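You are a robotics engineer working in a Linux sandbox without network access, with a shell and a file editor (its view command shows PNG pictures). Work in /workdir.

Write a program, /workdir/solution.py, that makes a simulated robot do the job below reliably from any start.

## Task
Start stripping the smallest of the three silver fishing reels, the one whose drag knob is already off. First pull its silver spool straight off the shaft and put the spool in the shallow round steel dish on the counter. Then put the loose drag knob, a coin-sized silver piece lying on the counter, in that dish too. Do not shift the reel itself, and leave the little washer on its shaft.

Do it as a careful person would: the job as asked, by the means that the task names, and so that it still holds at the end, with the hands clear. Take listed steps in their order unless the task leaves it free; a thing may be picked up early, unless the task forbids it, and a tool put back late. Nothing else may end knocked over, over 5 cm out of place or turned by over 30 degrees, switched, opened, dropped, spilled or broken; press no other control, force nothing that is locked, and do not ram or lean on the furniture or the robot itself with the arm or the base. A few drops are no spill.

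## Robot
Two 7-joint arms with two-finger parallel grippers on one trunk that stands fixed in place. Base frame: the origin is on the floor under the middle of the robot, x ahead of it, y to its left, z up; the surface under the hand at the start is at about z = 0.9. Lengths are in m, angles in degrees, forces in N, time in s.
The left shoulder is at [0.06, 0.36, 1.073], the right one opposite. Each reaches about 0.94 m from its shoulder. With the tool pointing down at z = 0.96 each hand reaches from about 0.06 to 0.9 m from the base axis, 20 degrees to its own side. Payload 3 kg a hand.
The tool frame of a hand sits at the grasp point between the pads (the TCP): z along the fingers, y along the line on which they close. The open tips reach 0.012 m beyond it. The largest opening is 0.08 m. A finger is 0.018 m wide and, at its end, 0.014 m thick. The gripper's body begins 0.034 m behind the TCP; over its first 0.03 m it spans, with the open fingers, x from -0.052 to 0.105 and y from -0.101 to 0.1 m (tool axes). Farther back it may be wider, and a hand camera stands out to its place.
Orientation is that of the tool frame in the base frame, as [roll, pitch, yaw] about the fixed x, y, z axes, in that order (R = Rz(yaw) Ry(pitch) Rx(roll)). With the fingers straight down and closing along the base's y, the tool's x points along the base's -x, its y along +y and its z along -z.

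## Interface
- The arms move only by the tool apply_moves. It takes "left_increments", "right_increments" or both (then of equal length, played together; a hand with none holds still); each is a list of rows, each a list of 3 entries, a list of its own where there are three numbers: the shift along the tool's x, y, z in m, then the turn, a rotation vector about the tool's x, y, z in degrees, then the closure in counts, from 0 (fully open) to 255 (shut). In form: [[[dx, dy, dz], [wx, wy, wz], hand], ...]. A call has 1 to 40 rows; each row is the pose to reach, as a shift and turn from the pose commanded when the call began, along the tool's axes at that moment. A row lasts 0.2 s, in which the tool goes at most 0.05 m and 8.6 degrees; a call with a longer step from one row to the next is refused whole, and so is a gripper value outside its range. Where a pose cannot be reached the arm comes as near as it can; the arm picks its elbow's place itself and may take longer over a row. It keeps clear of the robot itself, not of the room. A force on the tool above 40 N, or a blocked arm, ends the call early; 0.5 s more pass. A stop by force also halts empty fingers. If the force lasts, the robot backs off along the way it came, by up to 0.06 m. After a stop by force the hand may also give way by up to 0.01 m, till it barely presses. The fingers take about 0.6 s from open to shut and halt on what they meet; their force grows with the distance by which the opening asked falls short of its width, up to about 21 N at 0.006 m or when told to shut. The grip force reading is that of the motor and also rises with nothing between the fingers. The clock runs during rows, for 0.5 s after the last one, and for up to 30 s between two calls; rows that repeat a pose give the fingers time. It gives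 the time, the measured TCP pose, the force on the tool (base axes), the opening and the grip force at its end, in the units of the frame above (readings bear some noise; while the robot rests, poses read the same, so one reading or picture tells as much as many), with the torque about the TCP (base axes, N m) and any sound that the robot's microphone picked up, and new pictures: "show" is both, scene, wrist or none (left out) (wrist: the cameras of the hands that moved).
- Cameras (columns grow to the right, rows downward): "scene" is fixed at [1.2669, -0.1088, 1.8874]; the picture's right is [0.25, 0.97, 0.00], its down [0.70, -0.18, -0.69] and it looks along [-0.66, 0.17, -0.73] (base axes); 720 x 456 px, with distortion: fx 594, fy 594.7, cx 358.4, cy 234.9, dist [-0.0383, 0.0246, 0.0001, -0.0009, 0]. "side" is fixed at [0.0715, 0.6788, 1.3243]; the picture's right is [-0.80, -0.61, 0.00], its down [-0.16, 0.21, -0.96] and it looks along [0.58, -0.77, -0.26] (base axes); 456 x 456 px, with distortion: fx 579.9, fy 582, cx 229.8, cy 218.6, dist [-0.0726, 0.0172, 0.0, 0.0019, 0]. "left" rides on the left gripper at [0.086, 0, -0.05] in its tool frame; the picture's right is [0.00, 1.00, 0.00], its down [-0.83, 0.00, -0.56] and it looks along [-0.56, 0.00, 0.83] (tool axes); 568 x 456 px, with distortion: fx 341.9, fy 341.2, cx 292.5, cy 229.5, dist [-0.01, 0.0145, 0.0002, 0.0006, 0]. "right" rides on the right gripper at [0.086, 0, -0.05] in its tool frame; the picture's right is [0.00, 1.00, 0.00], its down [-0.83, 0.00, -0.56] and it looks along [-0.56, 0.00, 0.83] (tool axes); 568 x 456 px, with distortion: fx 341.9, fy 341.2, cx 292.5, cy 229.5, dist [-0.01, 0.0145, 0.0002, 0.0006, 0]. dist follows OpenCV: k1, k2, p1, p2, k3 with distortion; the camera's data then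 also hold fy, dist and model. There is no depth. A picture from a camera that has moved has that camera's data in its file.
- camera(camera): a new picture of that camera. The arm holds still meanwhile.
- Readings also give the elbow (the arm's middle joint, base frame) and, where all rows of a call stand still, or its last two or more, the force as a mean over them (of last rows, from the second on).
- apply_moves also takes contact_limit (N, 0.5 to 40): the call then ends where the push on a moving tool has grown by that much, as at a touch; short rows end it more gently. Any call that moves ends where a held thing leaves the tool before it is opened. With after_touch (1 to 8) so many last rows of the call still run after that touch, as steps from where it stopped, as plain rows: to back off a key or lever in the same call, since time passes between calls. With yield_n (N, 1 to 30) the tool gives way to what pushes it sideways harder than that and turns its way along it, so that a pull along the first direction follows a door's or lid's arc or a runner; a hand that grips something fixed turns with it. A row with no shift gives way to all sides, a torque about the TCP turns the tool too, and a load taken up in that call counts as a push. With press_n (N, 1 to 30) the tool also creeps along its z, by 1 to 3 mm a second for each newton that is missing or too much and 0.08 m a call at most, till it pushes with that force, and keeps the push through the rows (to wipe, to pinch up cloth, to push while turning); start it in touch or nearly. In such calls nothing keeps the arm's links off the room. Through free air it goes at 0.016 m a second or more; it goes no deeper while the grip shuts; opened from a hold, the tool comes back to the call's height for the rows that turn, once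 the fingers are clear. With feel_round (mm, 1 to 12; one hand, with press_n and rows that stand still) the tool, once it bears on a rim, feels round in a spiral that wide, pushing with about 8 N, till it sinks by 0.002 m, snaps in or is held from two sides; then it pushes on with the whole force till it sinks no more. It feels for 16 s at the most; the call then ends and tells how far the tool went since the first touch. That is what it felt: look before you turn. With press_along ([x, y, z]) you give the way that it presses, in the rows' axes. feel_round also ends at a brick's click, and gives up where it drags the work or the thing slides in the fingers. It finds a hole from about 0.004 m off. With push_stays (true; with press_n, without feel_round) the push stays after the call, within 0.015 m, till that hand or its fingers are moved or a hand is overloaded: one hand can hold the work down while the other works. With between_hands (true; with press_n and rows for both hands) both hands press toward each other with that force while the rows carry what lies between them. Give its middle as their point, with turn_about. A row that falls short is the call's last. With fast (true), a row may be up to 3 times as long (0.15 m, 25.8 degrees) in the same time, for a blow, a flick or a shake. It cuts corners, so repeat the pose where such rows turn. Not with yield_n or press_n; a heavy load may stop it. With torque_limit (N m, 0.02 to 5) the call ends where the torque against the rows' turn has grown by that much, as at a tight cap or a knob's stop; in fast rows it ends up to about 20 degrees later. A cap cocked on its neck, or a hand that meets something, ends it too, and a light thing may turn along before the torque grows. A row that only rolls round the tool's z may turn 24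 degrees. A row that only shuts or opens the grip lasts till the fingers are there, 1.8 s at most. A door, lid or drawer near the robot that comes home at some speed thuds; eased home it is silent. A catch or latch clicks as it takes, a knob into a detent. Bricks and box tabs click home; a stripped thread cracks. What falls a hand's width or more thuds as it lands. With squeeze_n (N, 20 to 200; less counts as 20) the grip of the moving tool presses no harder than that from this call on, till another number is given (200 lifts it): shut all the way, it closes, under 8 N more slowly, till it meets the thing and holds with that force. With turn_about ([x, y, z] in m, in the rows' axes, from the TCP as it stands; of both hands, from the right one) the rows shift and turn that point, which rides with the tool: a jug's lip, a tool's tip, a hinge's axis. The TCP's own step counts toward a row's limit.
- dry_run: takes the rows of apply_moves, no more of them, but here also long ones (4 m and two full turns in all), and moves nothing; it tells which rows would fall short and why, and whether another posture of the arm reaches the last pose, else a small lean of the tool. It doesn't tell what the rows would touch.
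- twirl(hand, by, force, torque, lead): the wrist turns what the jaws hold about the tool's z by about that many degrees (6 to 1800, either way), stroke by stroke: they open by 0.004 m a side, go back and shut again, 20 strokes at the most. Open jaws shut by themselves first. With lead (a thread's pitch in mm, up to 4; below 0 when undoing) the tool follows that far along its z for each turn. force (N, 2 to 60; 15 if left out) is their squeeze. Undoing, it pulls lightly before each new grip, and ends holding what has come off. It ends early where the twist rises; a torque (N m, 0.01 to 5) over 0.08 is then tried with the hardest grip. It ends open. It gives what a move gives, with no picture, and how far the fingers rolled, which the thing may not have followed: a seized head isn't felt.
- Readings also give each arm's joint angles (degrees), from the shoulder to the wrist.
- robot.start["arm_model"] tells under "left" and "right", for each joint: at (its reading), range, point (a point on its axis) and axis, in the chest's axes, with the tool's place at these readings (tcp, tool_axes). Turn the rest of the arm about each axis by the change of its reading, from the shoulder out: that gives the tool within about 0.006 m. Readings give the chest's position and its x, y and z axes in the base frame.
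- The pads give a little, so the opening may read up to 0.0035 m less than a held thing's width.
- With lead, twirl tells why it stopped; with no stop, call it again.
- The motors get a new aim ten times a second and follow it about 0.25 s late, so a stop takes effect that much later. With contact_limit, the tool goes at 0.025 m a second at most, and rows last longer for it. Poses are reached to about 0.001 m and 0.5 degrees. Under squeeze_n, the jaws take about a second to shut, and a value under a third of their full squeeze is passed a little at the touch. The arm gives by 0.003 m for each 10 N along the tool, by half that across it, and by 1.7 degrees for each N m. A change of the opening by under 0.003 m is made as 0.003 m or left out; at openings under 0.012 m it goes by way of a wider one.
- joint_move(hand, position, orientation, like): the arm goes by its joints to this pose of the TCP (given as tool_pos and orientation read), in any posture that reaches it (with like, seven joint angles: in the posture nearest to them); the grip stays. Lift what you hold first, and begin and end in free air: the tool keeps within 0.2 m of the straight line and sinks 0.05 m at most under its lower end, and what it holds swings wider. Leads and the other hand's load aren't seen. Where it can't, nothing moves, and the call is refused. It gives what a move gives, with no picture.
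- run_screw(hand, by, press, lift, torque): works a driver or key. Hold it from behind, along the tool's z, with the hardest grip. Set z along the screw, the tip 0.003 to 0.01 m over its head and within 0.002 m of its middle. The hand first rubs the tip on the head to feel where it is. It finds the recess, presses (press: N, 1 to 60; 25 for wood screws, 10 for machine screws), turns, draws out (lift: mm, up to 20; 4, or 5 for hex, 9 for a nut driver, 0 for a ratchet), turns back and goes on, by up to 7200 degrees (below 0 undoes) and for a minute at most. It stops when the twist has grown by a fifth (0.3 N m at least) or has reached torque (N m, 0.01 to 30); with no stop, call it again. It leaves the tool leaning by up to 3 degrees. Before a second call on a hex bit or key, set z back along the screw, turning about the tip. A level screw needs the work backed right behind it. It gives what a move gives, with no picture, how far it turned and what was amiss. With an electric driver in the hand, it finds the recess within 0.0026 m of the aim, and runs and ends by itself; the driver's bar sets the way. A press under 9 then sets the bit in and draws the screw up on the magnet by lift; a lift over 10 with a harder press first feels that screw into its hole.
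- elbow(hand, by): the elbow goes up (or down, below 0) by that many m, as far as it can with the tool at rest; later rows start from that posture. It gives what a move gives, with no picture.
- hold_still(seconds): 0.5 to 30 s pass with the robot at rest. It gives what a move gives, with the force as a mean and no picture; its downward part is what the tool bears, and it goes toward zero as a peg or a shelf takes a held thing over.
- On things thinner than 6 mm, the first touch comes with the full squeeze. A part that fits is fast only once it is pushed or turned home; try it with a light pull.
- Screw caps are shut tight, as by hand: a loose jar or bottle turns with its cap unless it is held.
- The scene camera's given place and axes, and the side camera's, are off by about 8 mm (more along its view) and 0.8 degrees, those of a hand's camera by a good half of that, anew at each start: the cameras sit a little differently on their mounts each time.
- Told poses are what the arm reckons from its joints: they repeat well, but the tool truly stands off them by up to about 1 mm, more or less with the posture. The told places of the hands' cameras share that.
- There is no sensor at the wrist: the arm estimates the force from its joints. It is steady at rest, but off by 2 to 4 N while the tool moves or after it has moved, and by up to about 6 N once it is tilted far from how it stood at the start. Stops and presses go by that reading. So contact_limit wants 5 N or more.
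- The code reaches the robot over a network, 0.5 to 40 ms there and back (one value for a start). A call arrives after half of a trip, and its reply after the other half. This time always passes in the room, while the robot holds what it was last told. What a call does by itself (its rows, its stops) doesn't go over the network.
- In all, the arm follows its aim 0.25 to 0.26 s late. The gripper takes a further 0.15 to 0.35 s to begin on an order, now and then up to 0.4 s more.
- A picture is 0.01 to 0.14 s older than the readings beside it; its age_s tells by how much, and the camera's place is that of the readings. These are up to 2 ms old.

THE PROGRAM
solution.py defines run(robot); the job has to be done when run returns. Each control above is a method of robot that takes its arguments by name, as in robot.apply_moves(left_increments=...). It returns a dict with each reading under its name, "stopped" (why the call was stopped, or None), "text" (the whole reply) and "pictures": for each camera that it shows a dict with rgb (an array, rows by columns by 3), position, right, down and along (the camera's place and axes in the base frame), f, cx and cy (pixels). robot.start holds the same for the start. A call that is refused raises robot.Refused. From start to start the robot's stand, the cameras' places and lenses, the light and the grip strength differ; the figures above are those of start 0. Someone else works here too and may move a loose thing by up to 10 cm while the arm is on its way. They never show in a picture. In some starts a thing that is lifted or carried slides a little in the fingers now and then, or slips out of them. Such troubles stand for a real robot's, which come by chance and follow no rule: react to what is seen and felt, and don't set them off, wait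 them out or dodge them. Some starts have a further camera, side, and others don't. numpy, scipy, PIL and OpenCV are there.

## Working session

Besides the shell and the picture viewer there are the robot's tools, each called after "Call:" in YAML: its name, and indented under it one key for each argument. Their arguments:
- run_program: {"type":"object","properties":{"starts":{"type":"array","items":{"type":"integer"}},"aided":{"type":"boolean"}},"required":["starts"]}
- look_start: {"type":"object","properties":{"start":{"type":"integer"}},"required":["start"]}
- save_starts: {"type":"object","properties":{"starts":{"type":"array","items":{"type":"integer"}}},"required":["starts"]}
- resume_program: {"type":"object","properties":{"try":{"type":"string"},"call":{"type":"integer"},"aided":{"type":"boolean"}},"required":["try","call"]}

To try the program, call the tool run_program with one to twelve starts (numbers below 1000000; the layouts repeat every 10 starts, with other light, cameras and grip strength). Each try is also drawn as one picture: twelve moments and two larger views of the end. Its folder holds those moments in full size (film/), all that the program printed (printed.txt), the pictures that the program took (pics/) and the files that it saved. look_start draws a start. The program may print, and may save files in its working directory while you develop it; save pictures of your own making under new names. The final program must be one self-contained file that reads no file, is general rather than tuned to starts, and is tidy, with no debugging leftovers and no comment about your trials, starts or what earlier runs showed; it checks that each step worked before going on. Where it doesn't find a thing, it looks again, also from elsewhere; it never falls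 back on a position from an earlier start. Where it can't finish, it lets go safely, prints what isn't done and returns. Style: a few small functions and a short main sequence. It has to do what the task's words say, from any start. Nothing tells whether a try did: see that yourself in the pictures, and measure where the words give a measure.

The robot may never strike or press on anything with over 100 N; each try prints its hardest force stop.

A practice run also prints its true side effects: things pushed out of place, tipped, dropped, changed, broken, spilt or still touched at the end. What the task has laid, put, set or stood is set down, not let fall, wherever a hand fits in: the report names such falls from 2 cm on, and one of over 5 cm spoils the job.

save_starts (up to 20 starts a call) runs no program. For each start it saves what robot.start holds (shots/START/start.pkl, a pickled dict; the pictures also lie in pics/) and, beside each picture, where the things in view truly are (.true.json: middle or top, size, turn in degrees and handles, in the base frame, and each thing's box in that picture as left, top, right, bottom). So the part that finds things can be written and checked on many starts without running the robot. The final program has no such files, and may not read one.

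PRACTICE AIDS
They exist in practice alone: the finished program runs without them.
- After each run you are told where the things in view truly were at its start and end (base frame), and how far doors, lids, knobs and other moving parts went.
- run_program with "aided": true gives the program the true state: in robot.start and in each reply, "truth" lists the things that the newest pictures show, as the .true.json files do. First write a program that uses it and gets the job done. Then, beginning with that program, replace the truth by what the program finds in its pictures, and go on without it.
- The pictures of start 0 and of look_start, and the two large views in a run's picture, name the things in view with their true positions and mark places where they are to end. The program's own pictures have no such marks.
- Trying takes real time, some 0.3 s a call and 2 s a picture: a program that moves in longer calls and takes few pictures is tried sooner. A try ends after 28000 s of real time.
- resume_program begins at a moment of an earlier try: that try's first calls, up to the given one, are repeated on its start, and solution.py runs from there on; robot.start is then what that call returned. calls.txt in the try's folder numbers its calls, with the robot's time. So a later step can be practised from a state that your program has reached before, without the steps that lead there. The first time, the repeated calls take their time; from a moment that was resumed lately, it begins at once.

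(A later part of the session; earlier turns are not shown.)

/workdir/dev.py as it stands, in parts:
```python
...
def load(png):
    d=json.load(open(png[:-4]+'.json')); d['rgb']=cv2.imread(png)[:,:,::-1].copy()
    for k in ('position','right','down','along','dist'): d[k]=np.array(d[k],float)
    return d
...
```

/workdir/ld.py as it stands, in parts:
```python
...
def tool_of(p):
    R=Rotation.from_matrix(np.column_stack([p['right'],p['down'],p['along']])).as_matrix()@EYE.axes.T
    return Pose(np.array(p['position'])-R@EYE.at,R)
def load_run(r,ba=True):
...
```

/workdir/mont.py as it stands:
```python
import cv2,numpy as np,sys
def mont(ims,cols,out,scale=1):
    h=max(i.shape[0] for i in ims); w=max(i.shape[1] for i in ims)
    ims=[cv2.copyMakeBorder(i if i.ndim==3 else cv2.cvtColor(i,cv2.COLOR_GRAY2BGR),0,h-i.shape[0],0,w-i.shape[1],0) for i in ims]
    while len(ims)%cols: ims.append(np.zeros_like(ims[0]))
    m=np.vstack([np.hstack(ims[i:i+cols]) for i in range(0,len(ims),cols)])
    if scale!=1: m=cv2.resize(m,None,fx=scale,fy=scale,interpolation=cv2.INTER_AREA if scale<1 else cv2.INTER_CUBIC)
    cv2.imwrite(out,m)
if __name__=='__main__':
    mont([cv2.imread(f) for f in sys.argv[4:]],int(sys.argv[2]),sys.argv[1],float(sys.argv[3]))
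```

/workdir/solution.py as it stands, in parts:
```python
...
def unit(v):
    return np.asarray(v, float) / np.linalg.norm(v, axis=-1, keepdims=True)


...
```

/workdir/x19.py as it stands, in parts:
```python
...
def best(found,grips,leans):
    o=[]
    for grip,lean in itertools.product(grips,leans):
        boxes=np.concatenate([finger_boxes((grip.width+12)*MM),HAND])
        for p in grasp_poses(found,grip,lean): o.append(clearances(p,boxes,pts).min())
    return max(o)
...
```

View /workdir/v/a.png

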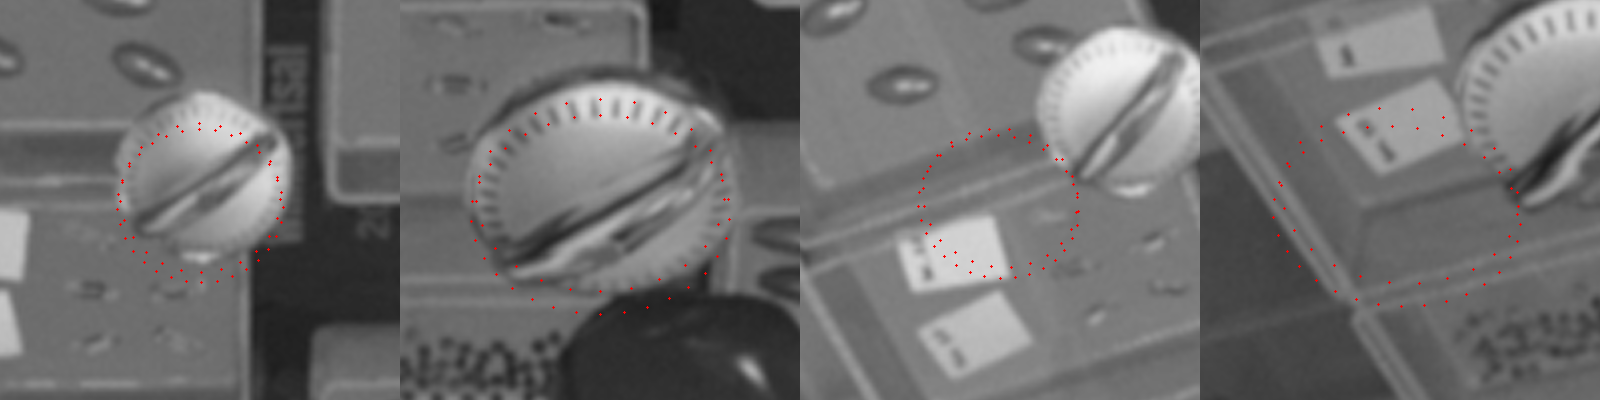

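Call:
run_program:
  starts: [7706,8807,9908,12349,54320,77771,98762]

```text
start 7706: the program ran to its end; ended at 330 s after 240 calls; force stops 0; side effects: none; picture: runs/041_start7706/film.png
truly, at the start (base frame, m): small silver reel middle [0.644, 0.064, 0.938], turned -103.0 degrees; small silver reel spool middle [0.672, 0.08, 0.962], turned -103.0 degrees; parts dish middle [0.423, -0.1, 0.911], turned -90.0 degrees; small silver reel drag knob middle [0.707, -0.015, 0.906], turned -90.0 degrees; bronze reel bail middle [0.651, 0.348, 1.0], turned to -0.0 degrees (shut 0.0, open 118.0); bronze reel drag knob middle [0.628, 0.377, 1.002], turned -93.0 degrees; bronze reel spool middle [0.632, 0.359, 0.98], turned -93.0 degrees; bronze reel rotor middle [0.636, 0.344, 0.96], turned to -0.0 degrees (shut 0.0, open 360.0); bronze reel anti-reverse switch middle [0.664, 0.327, 0.944], turned to -22.0 degrees (shut -22.0, open 22.0); large silver reel drag knob middle [0.727, -0.316, 1.005], turned -115.0 degrees; large silver reel bail middle [0.698, -0.34, 0.996], turned to -0.0 degrees (shut 0.0, open 118.0); bronze reel middle [0.598, 0.332, 0.949], turned -93.0 degrees; large silver reel spool middle [0.725, -0.335, 0.982], turned -115.0 degrees; medium silver reel drag knob middle [0.723, -0.181, 0.99], turned -129.0 degrees; bronze reel crank middle [0.638, 0.366, 0.917], turned to -0.0 degrees (shut 0.0, open 360.0); medium silver reel bail middle [0.738, -0.208, 0.979], turned to -0.0 degrees (shut 0.0, open 118.0)
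truly, at the end (base frame, m): small silver reel middle [0.643, 0.063, 0.938], turned -106.0 degrees; small silver reel spool middle [0.442, -0.089, 0.923], turned -152.0 degrees; parts dish middle [0.424, -0.099, 0.911], turned -90.0 degrees; small silver reel drag knob middle [0.403, -0.112, 0.91], turned -165.0 degrees; bronze reel drag knob middle [0.628, 0.377, 1.002], turned -93.0 degrees; bronze reel spool middle [0.632, 0.359, 0.98], turned -93.0 degrees; bronze reel bail middle [0.651, 0.348, 1.0], turned to -0.0 degrees (shut 0.0, open 118.0); bronze reel rotor middle [0.636, 0.344, 0.96], turned to -0.0 degrees (shut 0.0, open 360.0); large silver reel bail middle [0.698, -0.34, 0.996], turned to -0.0 degrees (shut 0.0, open 118.0); bronze reel middle [0.598, 0.332, 0.949], turned -93.0 degrees; bronze reel anti-reverse switch middle [0.664, 0.327, 0.944], turned to -22.0 degrees (shut -22.0, open 22.0); bronze reel crank middle [0.638, 0.366, 0.917], turned to -0.0 degrees (shut 0.0, open 360.0); bronze reel grip middle [0.641, 0.421, 0.917], turned to 0.0 degrees (shut 0.0, open 360.0); large silver reel drag knob middle [0.727, -0.316, 1.005], turned -115.0 degrees; crumpled tissue middle [0.615, -0.273, 0.912], its own corners [[0.636, -0.202, 0.911], [0.681, -0.221, 0.914], [0.589, -0.338, 0.9], [0.569, -0.344, 0.91]], 20% lying open; large silver reel spool middle [0.725, -0.335, 0.982], turned -115.0 degrees
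truly, parts that move: bronze reel bail turns from 0 (shut) to 118 (open) degrees: -0 at the start, -0 to -0 on the way, -0 at the end; bronze reel rotor turns from 0 (shut) to 360 (open) degrees: -0 at the start, -0 to -0 on the way, -0 at the end; bronze reel anti-reverse switch turns from -22 (shut) to 22 (open) degrees: -22 at the start, -22 to -22 on the way, -22 at the end; large silver reel bail turns from 0 (shut) to 118 (open) degrees: -0 at the start, -0 to -0 on the way, -0 at the end; bronze reel crank turns from 0 (shut) to 360 (open) degrees: -0 at the start, -0 to -0 on the way, -0 at the end; medium silver reel bail turns from 0 (shut) to 118 (open) degrees: -0 at the start, -0 to -0 on the way, -0 at the end; large silver reel rotor turns from 0 (shut) to 360 (open) degrees: 0 at the start, 0 to 0 on the way, 0 at the end; bronze reel grip turns from 0 (shut) to 360 (open) degrees: 0 at the start, 0 to 0 on the way, 0 at the end

start 8807: the program ran to its end; ended at 513 s after 374 calls; force stops 0; side effects: none; picture: runs/041_start8807/film.png
truly, at the start (base frame, m): small silver reel middle [0.694, 0.114, 0.938], turned -103.0 degrees; small silver reel spool middle [0.722, 0.13, 0.962], turned -103.0 degrees; parts dish middle [0.473, -0.05, 0.911], turned -90.0 degrees; small silver reel drag knob middle [0.757, 0.035, 0.906], turned -90.0 degrees; bronze reel bail middle [0.701, 0.398, 1.0], turned to -0.0 degrees (shut 0.0, open 118.0); bronze reel drag knob middle [0.678, 0.427, 1.002], turned -93.0 degrees; medium silver reel drag knob middle [0.773, -0.131, 0.99], turned -129.0 degrees; bronze reel spool middle [0.682, 0.409, 0.98], turned -93.0 degrees; medium silver reel spool middle [0.766, -0.146, 0.97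], turned -129.0 degrees; crumpled tissue middle [0.665, -0.223, 0.912], its own corners [[0.686, -0.152, 0.911], [0.731, -0.171, 0.914], [0.639, -0.289, 0.9], [0.619, -0.294, 0.91]], 20% lying open; large silver reel bail middle [0.748, -0.29, 0.996], turned to -0.0 degrees (shut 0.0, open 118.0); medium silver reel bail middle [0.788, -0.158, 0.979], turned to -0.0 degrees (shut 0.0, open 118.0); medium silver reel rotor middle [0.761, -0.159, 0.953], turned to -0.0 degrees (shut 0.0, open 360.0); bronze reel rotor middle [0.686, 0.394, 0.96], turned to -0.0 degrees (shut 0.0, open 360.0); large silver reel drag knob middle [0.777, -0.266, 1.005], turned -115.0 degrees; medium silver reel middle [0.73, -0.149, 0.943], turned -129.0 degrees
truly, at the end (base frame, m): small silver reel middle [0.693, 0.112, 0.938], turned -104.0 degrees; small silver reel spool middle [0.457, -0.062, 0.923], turned -146.0 degrees; parts dish middle [0.473, -0.05, 0.911], turned -90.0 degrees; small silver reel drag knob middle [0.474, -0.023, 0.91], turned -175.0 degrees; bronze reel drag knob middle [0.678, 0.427, 1.002], turned -93.0 degrees; bronze reel spool middle [0.682, 0.409, 0.98], turned -93.0 degrees; bronze reel bail middle [0.701, 0.398, 1.0], turned to -0.0 degrees (shut 0.0, open 118.0); bronze reel rotor middle [0.686, 0.394, 0.96], turned to -0.0 degrees (shut 0.0, open 360.0); bronze reel middle [0.648, 0.382, 0.949], turned -93.0 degrees; bronze reel anti-reverse switch middle [0.714, 0.377, 0.944], turned to -22.0 degrees (shut -22.0, open 22.0); large silver reel bail middle [0.748, -0.29, 0.996], turned to -0.0 degrees (shut 0.0, open 118.0); bronze reel crank middle [0.688, 0.416, 0.917], turned to -0.0 degrees (shut 0.0, open 360.0); bronze reel grip middle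 [0.691, 0.471, 0.917], turned to 0.0 degrees (shut 0.0, open 360.0); crumpled tissue middle [0.665, -0.223, 0.912], its own corners [[0.686, -0.152, 0.911], [0.731, -0.171, 0.914], [0.639, -0.289, 0.9], [0.619, -0.294, 0.91]], 20% lying open; pen middle [0.71, -0.41, 0.904], turned -145.0 degrees; large silver reel drag knob middle [0.777, -0.266, 1.005], turned -115.0 degrees
truly, parts that move: bronze reel bail turns from 0 (shut) to 118 (open) degrees: -0 at the start, -0 to -0 on the way, -0 at the end; large silver reel bail turns from 0 (shut) to 118 (open) degrees: -0 at the start, -0 to -0 on the way, -0 at the end; medium silver reel bail turns from 0 (shut) to 118 (open) degrees: -0 at the start, -0 to -0 on the way, -0 at the end; medium silver reel rotor turns from 0 (shut) to 360 (open) degrees: -0 at the start, -0 to -0 on the way, -0 at the end; bronze reel rotor turns from 0 (shut) to 360 (open) degrees: -0 at the start, -0 to -0 on the way, -0 at the end; bronze reel anti-reverse switch turns from -22 (shut) to 22 (open) degrees: -22 at the start, -22 to -22 on the way, -22 at the end; bronze reel crank turns from 0 (shut) to 360 (open) degrees: -0 at the start, -0 to -0 on the way, -0 at the end; bronze reel grip turns from 0 (shut) to 360 (open) degrees: 0 at the start, 0 to 0 on the way, 0 at the end

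start 9908: the program ran to its end; ended at 420 s after 316 calls; force stops 0; side effects: none; picture: runs/041_start9908/film.png
truly, at the start (base frame, m): small silver reel middle [0.694, 0.064, 0.938], turned -103.0 degrees; small silver reel spool middle [0.722, 0.08, 0.962], turned -103.0 degrees; parts dish middle [0.473, -0.1, 0.911], turned -90.0 degrees; small silver reel drag knob middle [0.757, -0.015, 0.906], turned -90.0 degrees; large silver reel bail middle [0.748, -0.34, 0.996], turned to -0.0 degrees (shut 0.0, open 118.0); large silver reel drag knob middle [0.777, -0.316, 1.005], turned -115.0 degrees; large silver reel spool middle [0.775, -0.335, 0.982], turned -115.0 degrees; large silver reel rotor middle [0.773, -0.352, 0.962], turned to 0.0 degrees (shut 0.0, open 360.0); medium silver reel drag knob middle [0.773, -0.181, 0.99], turned -129.0 degrees; medium silver reel bail middle [0.788, -0.208, 0.979], turned to -0.0 degrees (shut 0.0, open 118.0); medium silver reel spool middle [0.766, -0.196, 0.97], turned -129.0 degrees; crumpled tissue middle [0.665, -0.273, 0.912], its own corners [[0.686, -0.202, 0.911], [0.731, -0.221, 0.914], [0.639, -0.339, 0.9], [0.619, -0.344, 0.91]], 20% lying open; medium silver reel rotor middle [0.761, -0.209, 0.953], turned to -0.0 degrees (shut 0.0, open 360.0); large silver reel middle [0.737, -0.35, 0.951], turned -115.0 degrees; medium silver reel anti-reverse switch middle [0.772, -0.235, 0.939], turned to -22.0 degrees (shut -22.0, open 22.0); medium silver reel middle [0.73, -0.199, 0.943], turned -129.0 degrees
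truly, at the end (base frame, m): small silver reel middle [0.693, 0.063, 0.938], turned -105.0 degrees; small silver reel spool middle [0.484, -0.083, 0.923], turned -132.0 degrees; parts dish middle [0.474, -0.099, 0.911], turned -90.0 degrees; small silver reel drag knob middle [0.463, -0.121, 0.91], turned -140.0 degrees; bronze reel spool middle [0.682, 0.359, 0.98], turned -93.0 degrees; bronze reel rotor middle [0.686, 0.344, 0.96], turned to -0.0 degrees (shut 0.0, open 360.0); bronze reel middle [0.648, 0.332, 0.949], turned -93.0 degrees; large silver reel bail middle [0.748, -0.34, 0.996], turned to -0.0 degrees (shut 0.0, open 118.0); bronze reel crank middle [0.688, 0.366, 0.917], turned to -0.0 degrees (shut 0.0, open 360.0); crumpled tissue middle [0.665, -0.273, 0.912], its own corners [[0.686, -0.202, 0.911], [0.731, -0.221, 0.914], [0.639, -0.339, 0.9], [0.619, -0.344, 0.91]], 20% lying open; large silver reel drag knob middle [0.777, -0.316, 1.005], turned -115.0 degrees; large silver reel spool middle [0.775, -0.335, 0.982], turned -115.0 degrees; large silver reel rotor middle [0.773, -0.352, 0.962], turned to 0.0 degrees (shut 0.0, open 360.0); pen middle [0.71, -0.46, 0.904], turned -145.0 degrees; large silver reel middle [0.737, -0.35, 0.951], turned -115.0 degrees; medium silver reel middle [0.73, -0.199, 0.943], turned -129.0 degrees
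truly, parts that move: large silver reel bail turns from 0 (shut) to 118 (open) degrees: -0 at the start, -0 to -0 on the way, -0 at the end; large silver reel rotor turns from 0 (shut) to 360 (open) degrees: 0 at the start, 0 to 0 on the way, 0 at the end; medium silver reel bail turns from 0 (shut) to 118 (open) degrees: -0 at the start, -0 to -0 on the way, -0 at the end; medium silver reel rotor turns from 0 (shut) to 360 (open) degrees: -0 at the start, -0 to -0 on the way, -0 at the end; medium silver reel anti-reverse switch turns from -22 (shut) to 22 (open) degrees: -22 at the start, -22 to -22 on the way, -22 at the end; bronze reel bail turns from 0 (shut) to 118 (open) degrees: -0 at the start, -0 to -0 on the way, -0 at the end; bronze reel rotor turns from 0 (shut) to 360 (open) degrees: -0 at the start, -0 to -0 on the way, -0 at the end; bronze reel crank turns from 0 (shut) to 360 (open) degrees: -0 at the start, -0 to -0 on the way, -0 at the end

start 12349: the program ran to its end; ended at 321 s after 240 calls; force stops 0; side effects: none; picture: runs/041_start12349/film.png
truly, at the start (base frame, m): small silver reel middle [0.644, 0.064, 0.938], turned -103.0 degrees; small silver reel spool middle [0.672, 0.08, 0.962], turned -103.0 degrees; parts dish middle [0.423, -0.1, 0.911], turned -90.0 degrees; small silver reel drag knob middle [0.707, -0.015, 0.906], turned -90.0 degrees; medium silver reel drag knob middle [0.723, -0.181, 0.99], turned -129.0 degrees; medium silver reel spool middle [0.716, -0.196, 0.97], turned -129.0 degrees; crumpled tissue middle [0.615, -0.273, 0.912], its own corners [[0.636, -0.202, 0.911], [0.681, -0.221, 0.914], [0.589, -0.338, 0.9], [0.569, -0.344, 0.91]], 20% lying open; large silver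 reel bail middle [0.698, -0.34, 0.996], turned to -0.0 degrees (shut 0.0, open 118.0); large silver reel drag knob middle [0.727, -0.316, 1.005], turned -115.0 degrees; bronze reel bail middle [0.651, 0.348, 1.0], turned to -0.0 degrees (shut 0.0, open 118.0); medium silver reel rotor middle [0.711, -0.209, 0.953], turned to -0.0 degrees (shut 0.0, open 360.0); medium silver reel bail middle [0.738, -0.208, 0.979], turned to -0.0 degrees (shut 0.0, open 118.0); bronze reel drag knob middle [0.628, 0.377, 1.002], turned -93.0 degrees; medium silver reel middle [0.68, -0.199, 0.943], turned -129.0 degrees; bronze reel spool middle [0.632, 0.359, 0.98], turned -93.0 degrees; large silver reel spool middle [0.725, -0.335, 0.982], turned -115.0 degrees
truly, at the end (base frame, m): small silver reel middle [0.643, 0.063, 0.938], turned -103.0 degrees; small silver reel spool middle [0.405, -0.109, 0.923], turned -146.0 degrees; parts dish middle [0.423, -0.1, 0.911], turned -90.0 degrees; small silver reel drag knob middle [0.445, -0.088, 0.91], turned -151.0 degrees; bronze reel drag knob middle [0.628, 0.377, 1.002], turned -93.0 degrees; bronze reel spool middle [0.632, 0.359, 0.98], turned -93.0 degrees; bronze reel bail middle [0.651, 0.348, 1.0], turned to -0.0 degrees (shut 0.0, open 118.0); bronze reel rotor middle [0.636, 0.344, 0.96], turned to -0.0 degrees (shut 0.0, open 360.0); large silver reel bail middle [0.698, -0.34, 0.996], turned to -0.0 degrees (shut 0.0, open 118.0); bronze reel middle [0.598, 0.332, 0.949], turned -93.0 degrees; bronze reel anti-reverse switch middle [0.664, 0.327, 0.944], turned to -22.0 degrees (shut -22.0, open 22.0); bronze reel crank middle [0.638, 0.366, 0.917], turned to -0.0 degrees (shut 0.0, open 360.0); bronze reel grip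 middle [0.641, 0.421, 0.917], turned to 0.0 degrees (shut 0.0, open 360.0); large silver reel drag knob middle [0.727, -0.316, 1.005], turned -115.0 degrees; crumpled tissue middle [0.615, -0.273, 0.912], its own corners [[0.636, -0.202, 0.911], [0.681, -0.221, 0.914], [0.589, -0.338, 0.9], [0.569, -0.344, 0.91]], 20% lying open; large silver reel spool middle [0.725, -0.335, 0.982], turned -115.0 degrees
truly, parts that move: large silver reel bail turns from 0 (shut) to 118 (open) degrees: -0 at the start, -0 to -0 on the way, -0 at the end; bronze reel bail turns from 0 (shut) to 118 (open) degrees: -0 at the start, -0 to -0 on the way, -0 at the end; medium silver reel rotor turns from 0 (shut) to 360 (open) degrees: -0 at the start, -0 to -0 on the way, -0 at the end; medium silver reel bail turns from 0 (shut) to 118 (open) degrees: -0 at the start, -0 to -0 on the way, -0 at the end; bronze reel rotor turns from 0 (shut) to 360 (open) degrees: -0 at the start, -0 to -0 on the way, -0 at the end; bronze reel anti-reverse switch turns from -22 (shut) to 22 (open) degrees: -22 at the start, -22 to -22 on the way, -22 at the end; bronze reel crank turns from 0 (shut) to 360 (open) degrees: -0 at the start, -0 to -0 on the way, -0 at the end; bronze reel grip turns from 0 (shut) to 360 (open) degrees: 0 at the start, 0 to 0 on the way, 0 at the end

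start 54320: the program ran to its end; ended at 409 s after 305 calls; force stops 0; side effects: none; picture: runs/041_start54320/film.png
truly, at the start (base frame, m): small silver reel middle [0.644, 0.064, 0.938], turned -103.0 degrees; small silver reel spool middle [0.672, 0.08, 0.962], turned -103.0 degrees; parts dish middle [0.423, -0.1, 0.911], turned -90.0 degrees; small silver reel drag knob middle [0.707, -0.015, 0.906], turned -90.0 degrees; bronze reel bail middle [0.651, 0.348, 1.0], turned to -0.0 degrees (shut 0.0, open 118.0); small silver reel bail middle [0.691, 0.092, 0.959], turned to -0.0 degrees (shut 0.0, open 118.0); bronze reel drag knob middle [0.628, 0.377, 1.002], turned -93.0 degrees; bronze reel spool middle [0.632, 0.359, 0.98], turned -93.0 degrees; small silver reel rotor middle [0.673, 0.068, 0.946], turned to -0.0 degrees (shut 0.0, open 360.0); bronze reel rotor middle [0.636, 0.344, 0.96], turned to -0.0 degrees (shut 0.0, open 360.0); crumpled tissue middle [0.615, -0.273, 0.912], its own corners [[0.636, -0.202, 0.911], [0.681, -0.221, 0.914], [0.589, -0.338, 0.9], [0.569, -0.344, 0.91]], 20% lying open; large silver reel bail middle [0.698, -0.34, 0.996], turned to -0.0 degrees (shut 0.0, open 118.0); bronze reel anti-reverse switch middle [0.664, 0.327, 0.944], turned to -22.0 degrees (shut -22.0, open 22.0); bronze reel middle [0.598, 0.332, 0.949], turned -93.0 degrees; small silver reel grip middle [0.687, 0.126, 0.913], turned to 0.0 degrees (shut 0.0, open 360.0); small silver reel anti-reverse switch middle [0.692, 0.052, 0.934], turned to -22.0 degrees (shut -22.0, open 22.0)
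truly, at the end (base frame, m): small silver reel middle [0.643, 0.063, 0.938], turned -104.0 degrees; small silver reel spool middle [0.443, -0.092, 0.923], turned -153.0 degrees; parts dish middle [0.423, -0.1, 0.911], turned -90.0 degrees; small silver reel drag knob middle [0.404, -0.11, 0.91], turned -76.0 degrees; bronze reel drag knob middle [0.628, 0.377, 1.002], turned -93.0 degrees; bronze reel spool middle [0.632, 0.359, 0.98], turned -93.0 degrees; bronze reel bail middle [0.651, 0.348, 1.0], turned to -0.0 degrees (shut 0.0, open 118.0); bronze reel rotor middle [0.636, 0.344, 0.96], turned to -0.0 degrees (shut 0.0, open 360.0); large silver reel bail middle [0.698, -0.34, 0.996], turned to -0.0 degrees (shut 0.0, open 118.0); bronze reel middle [0.598, 0.332, 0.949], turned -93.0 degrees; bronze reel anti-reverse switch middle [0.664, 0.327, 0.944], turned to -22.0 degrees (shut -22.0, open 22.0); bronze reel crank middle [0.638, 0.366, 0.917], turned to -0.0 degrees (shut 0.0, open 360.0); bronze reel grip middle [0.641, 0.421, 0.917], turned to 0.0 degrees (shut 0.0, open 360.0); large silver reel drag knob middle [0.727, -0.316, 1.005], turned -115.0 degrees; crumpled tissue middle [0.615, -0.273, 0.912], its own corners [[0.636, -0.202, 0.911], [0.681, -0.221, 0.914], [0.589, -0.338, 0.9], [0.569, -0.344, 0.91]], 20% lying open; large silver reel spool middle [0.725, -0.335, 0.982], turned -115.0 degrees
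truly, parts that move: bronze reel bail turns from 0 (shut) to 118 (open) degrees: -0 at the start, -0 to -0 on the way, -0 at the end; small silver reel bail turns from 0 (shut) to 118 (open) degrees: -0 at the start, -0 to -0 on the way, -0 at the end; small silver reel rotor turns from 0 (shut) to 360 (open) degrees: -0 at the start, -3.3 to -0 on the way, -3.3 at the end; bronze reel rotor turns from 0 (shut) to 360 (open) degrees: -0 at the start, -0 to -0 on the way, -0 at the end; large silver reel bail turns from 0 (shut) to 118 (open) degrees: -0 at the start, -0 to -0 on the way, -0 at the end; bronze reel anti-reverse switch turns from -22 (shut) to 22 (open) degrees: -22 at the start, -22 to -22 on the way, -22 at the end; small silver reel grip turns from 0 (shut) to 360 (open) degrees: 0 at the start, -11.6 to 6.2 on the way, -10.6 at the end; small silver reel anti-reverse switch turns from -22 (shut) to 22 (open) degrees: -22 at the start, -22 to -22 on the way, -22 at the end

start 77771: the program ran to its end; ended at 326 s after 241 calls; force stops 0; side effects: none; picture: runs/041_start77771/film.png
truly, at the start (base frame, m): small silver reel middle [0.694, 0.114, 0.938], turned -103.0 degrees; small silver reel spool middle [0.722, 0.131, 0.962], turned -103.0 degrees; parts dish middle [0.473, -0.05, 0.911], turned -90.0 degrees; small silver reel drag knob middle [0.757, 0.035, 0.906], turned -90.0 degrees; bronze reel bail middle [0.701, 0.398, 1.0], turned to -0.0 degrees (shut 0.0, open 118.0); bronze reel drag knob middle [0.678, 0.428, 1.002], turned -93.0 degrees; bronze reel spool middle [0.682, 0.41, 0.98], turned -93.0 degrees; bronze reel rotor middle [0.686, 0.394, 0.96], turned to -0.0 degrees (shut 0.0, open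 360.0); bronze reel middle [0.648, 0.382, 0.949], turned -93.0 degrees; bronze reel anti-reverse switch middle [0.714, 0.378, 0.944], turned to -22.0 degrees (shut -22.0, open 22.0); small silver reel bail middle [0.741, 0.143, 0.959], turned to -0.0 degrees (shut 0.0, open 118.0); bronze reel crank middle [0.688, 0.417, 0.917], turned to -0.0 degrees (shut 0.0, open 360.0); small silver reel rotor middle [0.723, 0.118, 0.946], turned to -0.0 degrees (shut 0.0, open 360.0); small silver reel grip middle [0.737, 0.177, 0.913], turned to 0.0 degrees (shut 0.0, open 360.0); small silver reel crank middle [0.728, 0.135, 0.913], turned to -0.0 degrees (shut 0.0, open 360.0); bronze reel grip middle [0.691, 0.471, 0.917], turned to 0.0 degrees (shut 0.0, open 360.0)
truly, at the end (base frame, m): small silver reel middle [0.692, 0.112, 0.938], turned -105.0 degrees; small silver reel spool middle [0.456, -0.059, 0.923], turned -150.0 degrees; parts dish middle [0.473, -0.049, 0.911], turned -90.0 degrees; small silver reel drag knob middle [0.494, -0.036, 0.91], turned -162.0 degrees; bronze reel drag knob middle [0.678, 0.428, 1.002], turned -93.0 degrees; bronze reel spool middle [0.682, 0.41, 0.98], turned -93.0 degrees; bronze reel bail middle [0.701, 0.398, 1.0], turned to -0.0 degrees (shut 0.0, open 118.0); bronze reel rotor middle [0.686, 0.394, 0.96], turned to -0.0 degrees (shut 0.0, open 360.0); bronze reel middle [0.648, 0.382, 0.949], turned -93.0 degrees; bronze reel anti-reverse switch middle [0.714, 0.378, 0.944], turned to -22.0 degrees (shut -22.0, open 22.0); bronze reel crank middle [0.688, 0.417, 0.917], turned to -0.0 degrees (shut 0.0, open 360.0); large silver reel bail middle [0.748, -0.29, 0.996], turned to -0.0 degrees (shut 0.0, open 118.0); bronze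 reel grip middle [0.691, 0.471, 0.917], turned to 0.0 degrees (shut 0.0, open 360.0); crumpled tissue middle [0.665, -0.222, 0.912], its own corners [[0.686, -0.151, 0.911], [0.731, -0.171, 0.914], [0.639, -0.288, 0.9], [0.619, -0.294, 0.91]], 20% lying open; pen middle [0.71, -0.41, 0.904], turned -145.0 degrees; large silver reel drag knob middle [0.777, -0.266, 1.005], turned -115.0 degrees
truly, parts that move: bronze reel bail turns from 0 (shut) to 118 (open) degrees: -0 at the start, -0 to -0 on the way, -0 at the end; bronze reel rotor turns from 0 (shut) to 360 (open) degrees: -0 at the start, -0 to -0 on the way, -0 at the end; bronze reel anti-reverse switch turns from -22 (shut) to 22 (open) degrees: -22 at the start, -22 to -22 on the way, -22 at the end; small silver reel bail turns from 0 (shut) to 118 (open) degrees: -0 at the start, -0 to -0 on the way, -0 at the end; bronze reel crank turns from 0 (shut) to 360 (open) degrees: -0 at the start, -0 to -0 on the way, -0 at the end; small silver reel rotor turns from 0 (shut) to 360 (open) degrees: -0 at the start, -3.2 to 0.1 on the way, -3.1 at the end; small silver reel grip turns from 0 (shut) to 360 (open) degrees: 0 at the start, 0 to 12.9 on the way, 7.4 at the end; small silver reel crank turns from 0 (shut) to 360 (open) degrees: -0 at the start, -0.6 to -0 on the way, -0.6 at the end

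start 98762: the program ran to its end; ended at 325 s after 248 calls; force stops 0; side effects: none; picture: runs/041_start98762/film.png
truly, at the start (base frame, m): small silver reel middle [0.694, 0.064, 0.938], turned -103.0 degrees; small silver reel spool middle [0.722, 0.08, 0.962], turned -103.0 degrees; parts dish middle [0.473, -0.1, 0.911], turned -90.0 degrees; small silver reel drag knob middle [0.757, -0.015, 0.906], turned -90.0 degrees; bronze reel drag knob middle [0.678, 0.377, 1.002], turned -93.0 degrees; bronze reel bail middle [0.701, 0.348, 1.0], turned to -0.0 degrees (shut 0.0, open 118.0); bronze reel spool middle [0.682, 0.359, 0.98], turned -93.0 degrees; bronze reel rotor middle [0.686, 0.344, 0.96], turned to -0.0 degrees (shut 0.0, open 360.0); bronze reel middle [0.648, 0.332, 0.949], turned -93.0 degrees; bronze reel anti-reverse switch middle [0.714, 0.327, 0.944], turned to -22.0 degrees (shut -22.0, open 22.0); large silver reel bail middle [0.748, -0.34, 0.996], turned to -0.0 degrees (shut 0.0, open 118.0); large silver reel drag knob middle [0.777, -0.316, 1.005], turned -115.0 degrees; medium silver reel drag knob middle [0.773, -0.181, 0.99], turned -129.0 degrees; medium silver reel spool middle [0.766, -0.196, 0.97], turned -129.0 degrees; bronze reel crank middle [0.688, 0.366, 0.917], turned to -0.0 degrees (shut 0.0, open 360.0); medium silver reel bail middle [0.788, -0.208, 0.979], turned to -0.0 degrees (shut 0.0, open 118.0)
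truly, at the end (base frame, m): small silver reel middle [0.692, 0.063, 0.938], turned -105.0 degrees; small silver reel spool middle [0.456, -0.108, 0.923], turned -150.0 degrees; parts dish middle [0.472, -0.098, 0.911], turned -89.0 degrees; small silver reel drag knob middle [0.495, -0.086, 0.91], turned 3.0 degrees; bronze reel drag knob middle [0.678, 0.377, 1.002], turned -93.0 degrees; bronze reel spool middle [0.682, 0.359, 0.98], turned -93.0 degrees; bronze reel bail middle [0.701, 0.348, 1.0], turned to -0.0 degrees (shut 0.0, open 118.0); bronze reel rotor middle [0.686, 0.344, 0.96], turned to -0.0 degrees (shut 0.0, open 360.0); bronze reel middle [0.648, 0.332, 0.949], turned -93.0 degrees; large silver reel bail middle [0.748, -0.34, 0.996], turned to -0.0 degrees (shut 0.0, open 118.0); bronze reel crank middle [0.688, 0.366, 0.917], turned to -0.0 degrees (shut 0.0, open 360.0); bronze reel anti-reverse switch middle [0.714, 0.327, 0.944], turned to -22.0 degrees (shut -22.0, open 22.0); bronze reel grip middle [0.691, 0.421, 0.917], turned to 0.0 degrees (shut 0.0, open 360.0); crumpled tissue middle [0.665, -0.273, 0.912], its own corners [[0.686, -0.202, 0.911], [0.731, -0.221, 0.914], [0.639, -0.339, 0.9], [0.619, -0.344, 0.91]], 20% lying open; banner middle [0.549, 0.67, 0.983], its own corners [[0.455, 0.846, 0.982], [0.396, 0.554, 0.979], [0.634, 0.5, 0.981], [0.693, 0.793, 0.984]], 100% lying open; large silver reel drag knob middle [0.777, -0.316, 1.005], turned -115.0 degrees
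truly, parts that move: bronze reel bail turns from 0 (shut) to 118 (open) degrees: -0 at the start, -0 to -0 on the way, -0 at the end; bronze reel rotor turns from 0 (shut) to 360 (open) degrees: -0 at the start, -0 to -0 on the way, -0 at the end; bronze reel anti-reverse switch turns from -22 (shut) to 22 (open) degrees: -22 at the start, -22 to -22 on the way, -22 at the end; large silver reel bail turns from 0 (shut) to 118 (open) degrees: -0 at the start, -0 to -0 on the way, -0 at the end; bronze reel crank turns from 0 (shut) to 360 (open) degrees: -0 at the start, -0 to -0 on the way, -0 at the end; medium silver reel bail turns from 0 (shut) to 118 (open) degrees: -0 at the start, -0 to -0 on the way, -0 at the end; medium silver reel rotor turns from 0 (shut) to 360 (open) degrees: -0 at the start, -0 to -0 on the way, -0 at the end; bronze reel grip turns from 0 (shut) to 360 (open) degrees: 0 at the start, 0 to 0 on the way, 0 at the end
```

```bash
cd /workdir; md5sum solution.py runs/041_start7706/solution.py runs/040_start1100/solution.py; cat runs/04[01]_*/printed.txt | wc -c; cat > x21.py <<'E'
from ld import *
off={0:(0,0),3:(0,0),6:(0,0),9:(0,0),1:(.05,.05),4:(.05,.05),7:(.05,.05),2:(.05,0),5:(.05,0),8:(.05,0)}
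ims=[]
for r in sorted(glob.glob('runs/04[01]_start*')):
    n=int(r.split('start')[1]); w=np.array([.670,.076,.958])+[*off[n%10],0]; best=None
    for f in sorted(glob.glob(r+'/pics/*.json'))[-20:]:
        d=json.load(open(f)); q=np.array([d['right'],d['down'],d['along']])@(w-d['position']); c=q[:2]/q[2]*d['f']+[d['cx'],d['cy']]
        s=unit(np.array(d['position'])-w)@[-.05,.64,.77]
        if 50<c[0]<518 and 50<c[1]<300 and (best is None or s>best[0]): best=(s,f,c)
    _,f,c=best; im=cv2.warpAffine(cv2.imread(f[:-5]+'.png'),np.array([[4,0,150-4*c[0]],[0,4,150-4*c[1]]]),(300,300),flags=cv2.INTER_CUBIC)
    cv2.putText(im,str(n),(2,20),0,0.7,(0,255,0),2); ims.append(im)
mont(ims,5,'v/a.png',1)
for n in (8807,9908,54320):
    F=[os.path.basename(f)[:-4] for f in sorted(glob.glob(f'runs/041_start{n}/pics/*.png'))][4:]
    g=[(h,[x[:3] for x in k]) for h,k in itertools.groupby(F,key=lambda x:x[4:])]
    print(n,[(h[0],len(k),k[0],k[-1]) for h,k in g])
E
python3 x21.py
```

```text
93b4f0c3923a748712b4db866f4bf30a  solution.py
93b4f0c3923a748712b4db866f4bf30a  runs/041_start7706/solution.py
93b4f0c3923a748712b4db866f4bf30a  runs/040_start1100/solution.py
0
8807 [('l', 10, '012', '032'), ('r', 10, '038', '059'), ('l', 3, '073', '077'), ('r', 1, '082', '082'), ('l', 17, '085', '151'), ('r', 10, '157', '177'), ('l', 13, '188', '227'), ('r', 10, '232', '252'), ('l', 13, '263', '297'), ('r', 10, '302', '321'), ('l', 16, '331', '379'), ('r', 10, '384', '403')]
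9908 [('l', 10, '012', '032'), ('r', 10, '038', '059'), ('l', 3, '072', '076'), ('r', 1, '081', '081'), ('l', 14, '084', '142'), ('r', 16, '148', '193'), ('l', 10, '208', '227'), ('r', 16, '232', '285'), ('l', 10, '299', '318'), ('r', 10, '323', '342')]
54320 [('l', 10, '011', '032'), ('r', 10, '038', '059'), ('l', 3, '072', '076'), ('r', 1, '081', '081'), ('l', 17, '084', '151'), ('r', 13, '157', '191'), ('l', 10, '202', '221'), ('r', 16, '227', '273'), ('l', 10, '287', '306'), ('r', 10, '311', '330')]
```

View /workdir/v/a.png

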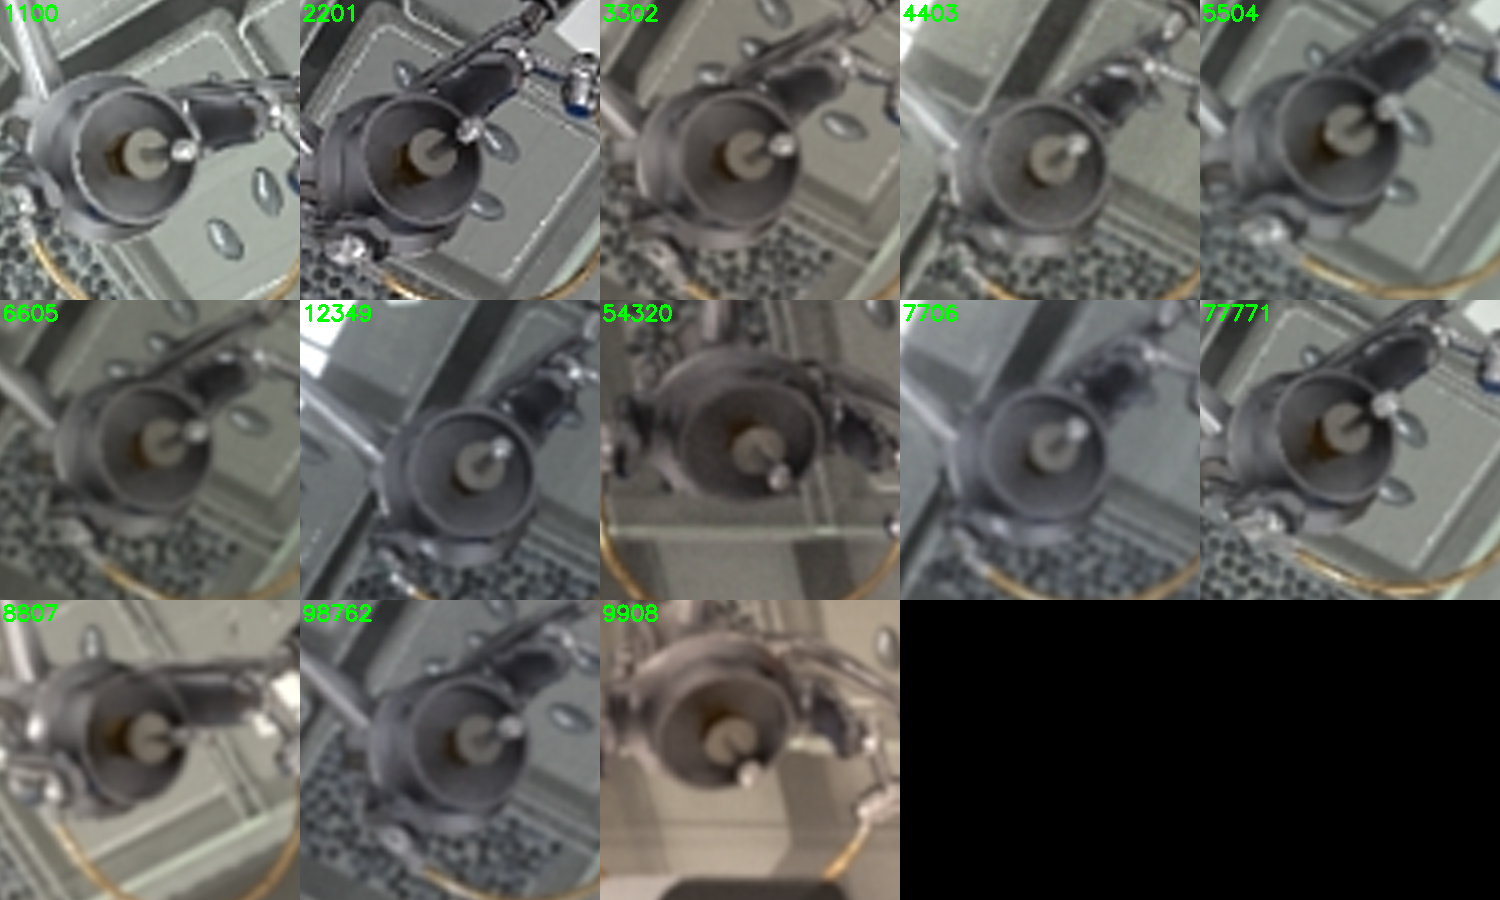

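```bash
cd /workdir; python3 - <<'E'
import cv2,glob
from mont import mont
ims=[]
for n,ks in ((8807,(190,192,265,267,335)),(54320,(189,191,261)),(9908,(104,181))):
    F=sorted(glob.glob(f'runs/041_start{n}/pics/*.png'))
    for k in ks:
        f=min(F,key=lambda f:abs(int(f.split('/')[-1][:3])-k)); im=cv2.imread(f); cv2.putText(im,f"{n} {f.split('/')[-1][:-4]}",(2,20),0,0.7,(0,255,0),2); ims.append(im)
mont(ims,5,'v/a.png',0.6)
for n in (8807,54320,9908,1100):
    C=[l.split() for l in open(glob.glob(f'runs/04?_start{n}/calls.txt')[0])]
    s=''.join({'apply_moves':'m','camera':'c','dry_run':'d','joint_move':'J'}.get(c[3],'?') for c in C)
    print(n,s.replace('mc'*10,'[S]'))
E
```

```text
8807 mJmmmJmm[S]mJm[S]mJmddmmmJmcmcmcmJmcmmcmmmcmcmmmmmmmmmJmmcdmcmcmcmmmmJmmmJmm[S]mJm[S]mJmddmmJmcmcmcmmmmmJmmmJmm[S]mJm[S]mJmddmmJmcmcmcmJmmmJmm[S]mJm[S]mJmdmmJmcmcmcmmmmdmcmcmcmmmmJmmmJmm[S]mJm[S]mJmmJmmJm
54320 mJmmmJmm[S]mJm[S]mJmddmmmJmcmcmcmJmcmmcmmmcmcmmmmmmmmmJmmcdmcmcmcmmmmJmmmJmm[S]mJm[S]mJmdmmJmcmcmcmJmmmJmm[S]mJm[S]mJmdmmJmcmcmcmmmmdmmcmcmcmmmmJmmmJmm[S]mJm[S]mJmmJmmJm
9908 mJmmmJmm[S]mJm[S]mJmddmmmJmcmcmcmJmcmmcmmmcmcmmmmmmmmmJmmcdmmJmmmJmm[S]mJm[S]mJmdmmJmcmcmcmmmdmcmcmcmmmmJmmmJmm[S]mJm[S]mJmddddddddmmJmcmcmcmmmmdmcmcmcmmmmJmmmJmm[S]mJm[S]mJmmJmmJm
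1100 mJmmmJmm[S]mJm[S]mJmddmmmJmcmcmcmJmcmmcmmmcmcmmmmmmmmmmcmcmmmJmmJmmmJmm[S]mJm[S]mJmdddddddddddddmmJmcmcmcmmmdmmcmcmcmmmmJmmmJmm[S]mJm[S]mJmdmmJmcmcmcmmmmdmmJmmmJmm[S]mJm[S]mJmdmmJmcmcmcmmmmdmcmcmcmmmmJmmmJmm[S]mJm[S]mJmmJmmJm
```

View /workdir/v/a.png

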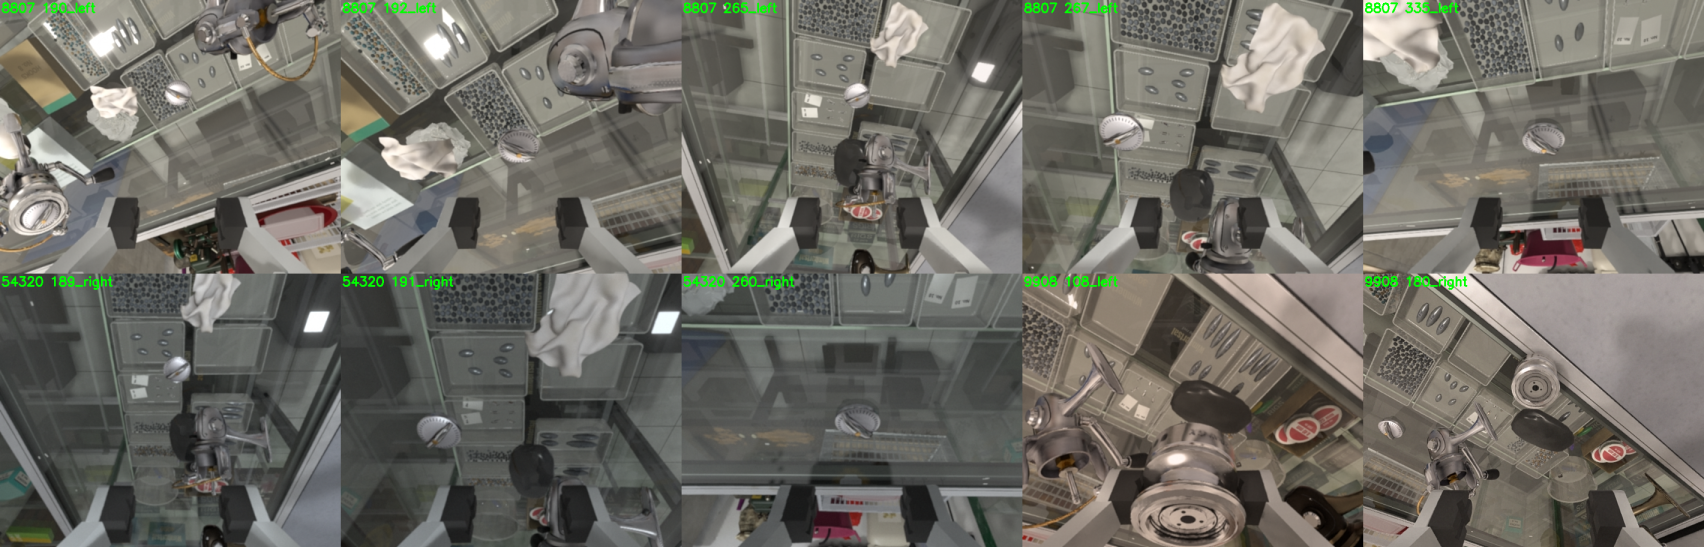

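```bash
cd /workdir; cp solution.py final_solution.py; python3 - <<'E'
C=[l.split() for l in open('runs/041_start8807/calls.txt')]
cams=[i for i,c in enumerate(C) if c[3]=='camera']
i=cams[20+3+1+7+20+2]
for c in C[i-5:i+8]: print(c)
E
```

```text
['162', '215.6', 's', 'apply_moves']
['163', '215.6', 's', 'camera']
['164', '216.8', 's', 'apply_moves']
['165', '216.8', 's', 'camera']
['166', '218.1', 's', 'apply_moves']
['167', '218.1', 's', 'camera']
['168', '221.1', 's', 'apply_moves']
['169', '223.0', 's', 'apply_moves']
['170', '224.1', 's', 'apply_moves']
['171', '225.3', 's', 'apply_moves']
['172', '226.9', 's', 'apply_moves']
['173', '230.2', 's', 'joint_move']
['174', '231.2', 's', 'apply_moves']
```

```bash
cd /workdir; cat > solution.py <<'E'
def run(robot):
    s = robot.start
    print(s["stopped"], s["left_finger_gap"], s["left_grip_force"], s["left_tool_pos"], s["left_orientation"])
    print(s["text"][:300])
    t = robot.camera(camera="left")["truth"] + robot.camera(camera="scene")["truth"]
    print([(x["centre"], x["tilt"]) for x in t if x["name"] == "small silver reel drag knob"])
E
```

```text
(no output)
```

Call:
resume_program:
  try: "041_start8807"
  call: 171
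  aided: true

```text
start 8807: the program ran to its end; ended at 225 s after 2 calls; force stops 0; side effects: none; picture: runs/042_start8807/film.png
truly, at the start (base frame, m): small silver reel middle [0.694, 0.114, 0.938], turned -103.0 degrees; small silver reel spool middle [0.722, 0.13, 0.962], turned -103.0 degrees; parts dish middle [0.473, -0.05, 0.911], turned -90.0 degrees; small silver reel drag knob middle [0.757, 0.035, 0.906], turned -90.0 degrees; bronze reel bail middle [0.701, 0.398, 1.0], turned to -0.0 degrees (shut 0.0, open 118.0); bronze reel drag knob middle [0.678, 0.427, 1.002], turned -93.0 degrees; medium silver reel drag knob middle [0.773, -0.131, 0.99], turned -129.0 degrees; bronze reel spool middle [0.682, 0.409, 0.98], turned -93.0 degrees; medium silver reel spool middle [0.766, -0.146, 0.97], turned -129.0 degrees; crumpled tissue middle [0.665, -0.223, 0.912], its own corners [[0.686, -0.152, 0.911], [0.731, -0.171, 0.914], [0.639, -0.289, 0.9], [0.619, -0.294, 0.91]], 20% lying open; large silver reel bail middle [0.748, -0.29, 0.996], turned to -0.0 degrees (shut 0.0, open 118.0); medium silver reel bail middle [0.788, -0.158, 0.979], turned to -0.0 degrees (shut 0.0, open 118.0); medium silver reel rotor middle [0.761, -0.159, 0.953], turned to -0.0 degrees (shut 0.0, open 360.0); bronze reel rotor middle [0.686, 0.394, 0.96], turned to -0.0 degrees (shut 0.0, open 360.0); large silver reel drag knob middle [0.777, -0.266, 1.005], turned -115.0 degrees; medium silver reel middle [0.73, -0.149, 0.943], turned -129.0 degrees
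truly, at the end (base frame, m): small silver reel middle [0.693, 0.112, 0.938], turned -105.0 degrees; small silver reel spool middle [0.456, -0.062, 0.923], turned -146.0 degrees; parts dish middle [0.473, -0.05, 0.911], turned -90.0 degrees; small silver reel drag knob middle [0.757, 0.034, 0.906], turned -90.0 degrees; small silver reel anti-reverse switch middle [0.74, 0.098, 0.934], turned to -22.0 degrees (shut -22.0, open 22.0); torn tissue scrap middle [0.732, -0.029, 0.906], its own corners [[0.704, -0.042, 0.902], [0.739, -0.055, 0.9], [0.748, -0.024, 0.902], [0.729, -0.002, 0.9]], 64% lying open; small silver reel rotor middle [0.721, 0.115, 0.946], turned to -2.0 degrees (shut 0.0, open 360.0); small silver reel washer middle [0.721, 0.125, 0.96], turned -105.0 degrees; small silver reel crank middle [0.727, 0.131, 0.913], turned to -0.4 degrees (shut 0.0, open 360.0); small silver reel bail middle [0.74, 0.139, 0.958], turned to -0.0 degrees (shut 0.0, open 118.0); small silver reel grip middle [0.737, 0.173, 0.913], turned to 5.0 degrees (shut 0.0, open 360.0); medium silver reel grip middle [0.805, -0.107, 0.915], turned to 0.0 degrees (shut 0.0, open 360.0); medium silver reel drag knob middle [0.773, -0.131, 0.99], turned -129.0 degrees; medium silver reel crank middle [0.775, -0.145, 0.915], turned to -0.0 degrees (shut 0.0, open 360.0); medium silver reel spool middle [0.766, -0.146, 0.97], turned -129.0 degrees; medium silver reel rotor middle [0.761, -0.159, 0.953], turned to -0.0 degrees (shut 0.0, open 360.0)
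truly, parts that move: bronze reel bail turns from 0 (shut) to 118 (open) degrees: -0 at the start, -0 to -0 on the way, -0 at the end; large silver reel bail turns from 0 (shut) to 118 (open) degrees: -0 at the start, -0 to -0 on the way, -0 at the end; medium silver reel bail turns from 0 (shut) to 118 (open) degrees: -0 at the start, -0 to -0 on the way, -0 at the end; medium silver reel rotor turns from 0 (shut) to 360 (open) degrees: -0 at the start, -0 to -0 on the way, -0 at the end; bronze reel rotor turns from 0 (shut) to 360 (open) degrees: -0 at the start, -0 to -0 on the way, -0 at the end; bronze reel anti-reverse switch turns from -22 (shut) to 22 (open) degrees: -22 at the start, -22 to -22 on the way, -22 at the end; bronze reel crank turns from 0 (shut) to 360 (open) degrees: -0 at the start, -0 to -0 on the way, -0 at the end; bronze reel grip turns from 0 (shut) to 360 (open) degrees: 0 at the start, 0 to 0 on the way, 0 at the end
stopped in row 3 (left hand): the held thing left the tool; the commanded pose is now the measured one 0.0 15.8 [0.7578, 0.0331, 0.9374] [-180.0, 0.3, 150.0]
time_s: 225.3
left_tool_pos: [0.7578, 0.0331, 0.9374]
left_orientation: [-180.0, 0.3, 150.0]
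left_contact_force: [0.6, 2.2, 0.8]
left_ft_torque: [-0.18, 0.07, -0.03]
left_finger_gap: 0.0
left_grip_force: 15.8
left_joint angles: [23.5, 50.0, 2.7, 62.3, -2.2, 67.5, -4.0]
left_elbow: [0.3289, 0.2389, 1
[([0.757, 0.034, 0.906], 0), ([0.757, 0.034, 0.906], 0)]
```

```bash
cd /workdir; cp final_solution.py solution.py; md5sum solution.py
```

```text
93b4f0c3923a748712b4db866f4bf30a  solution.py
```

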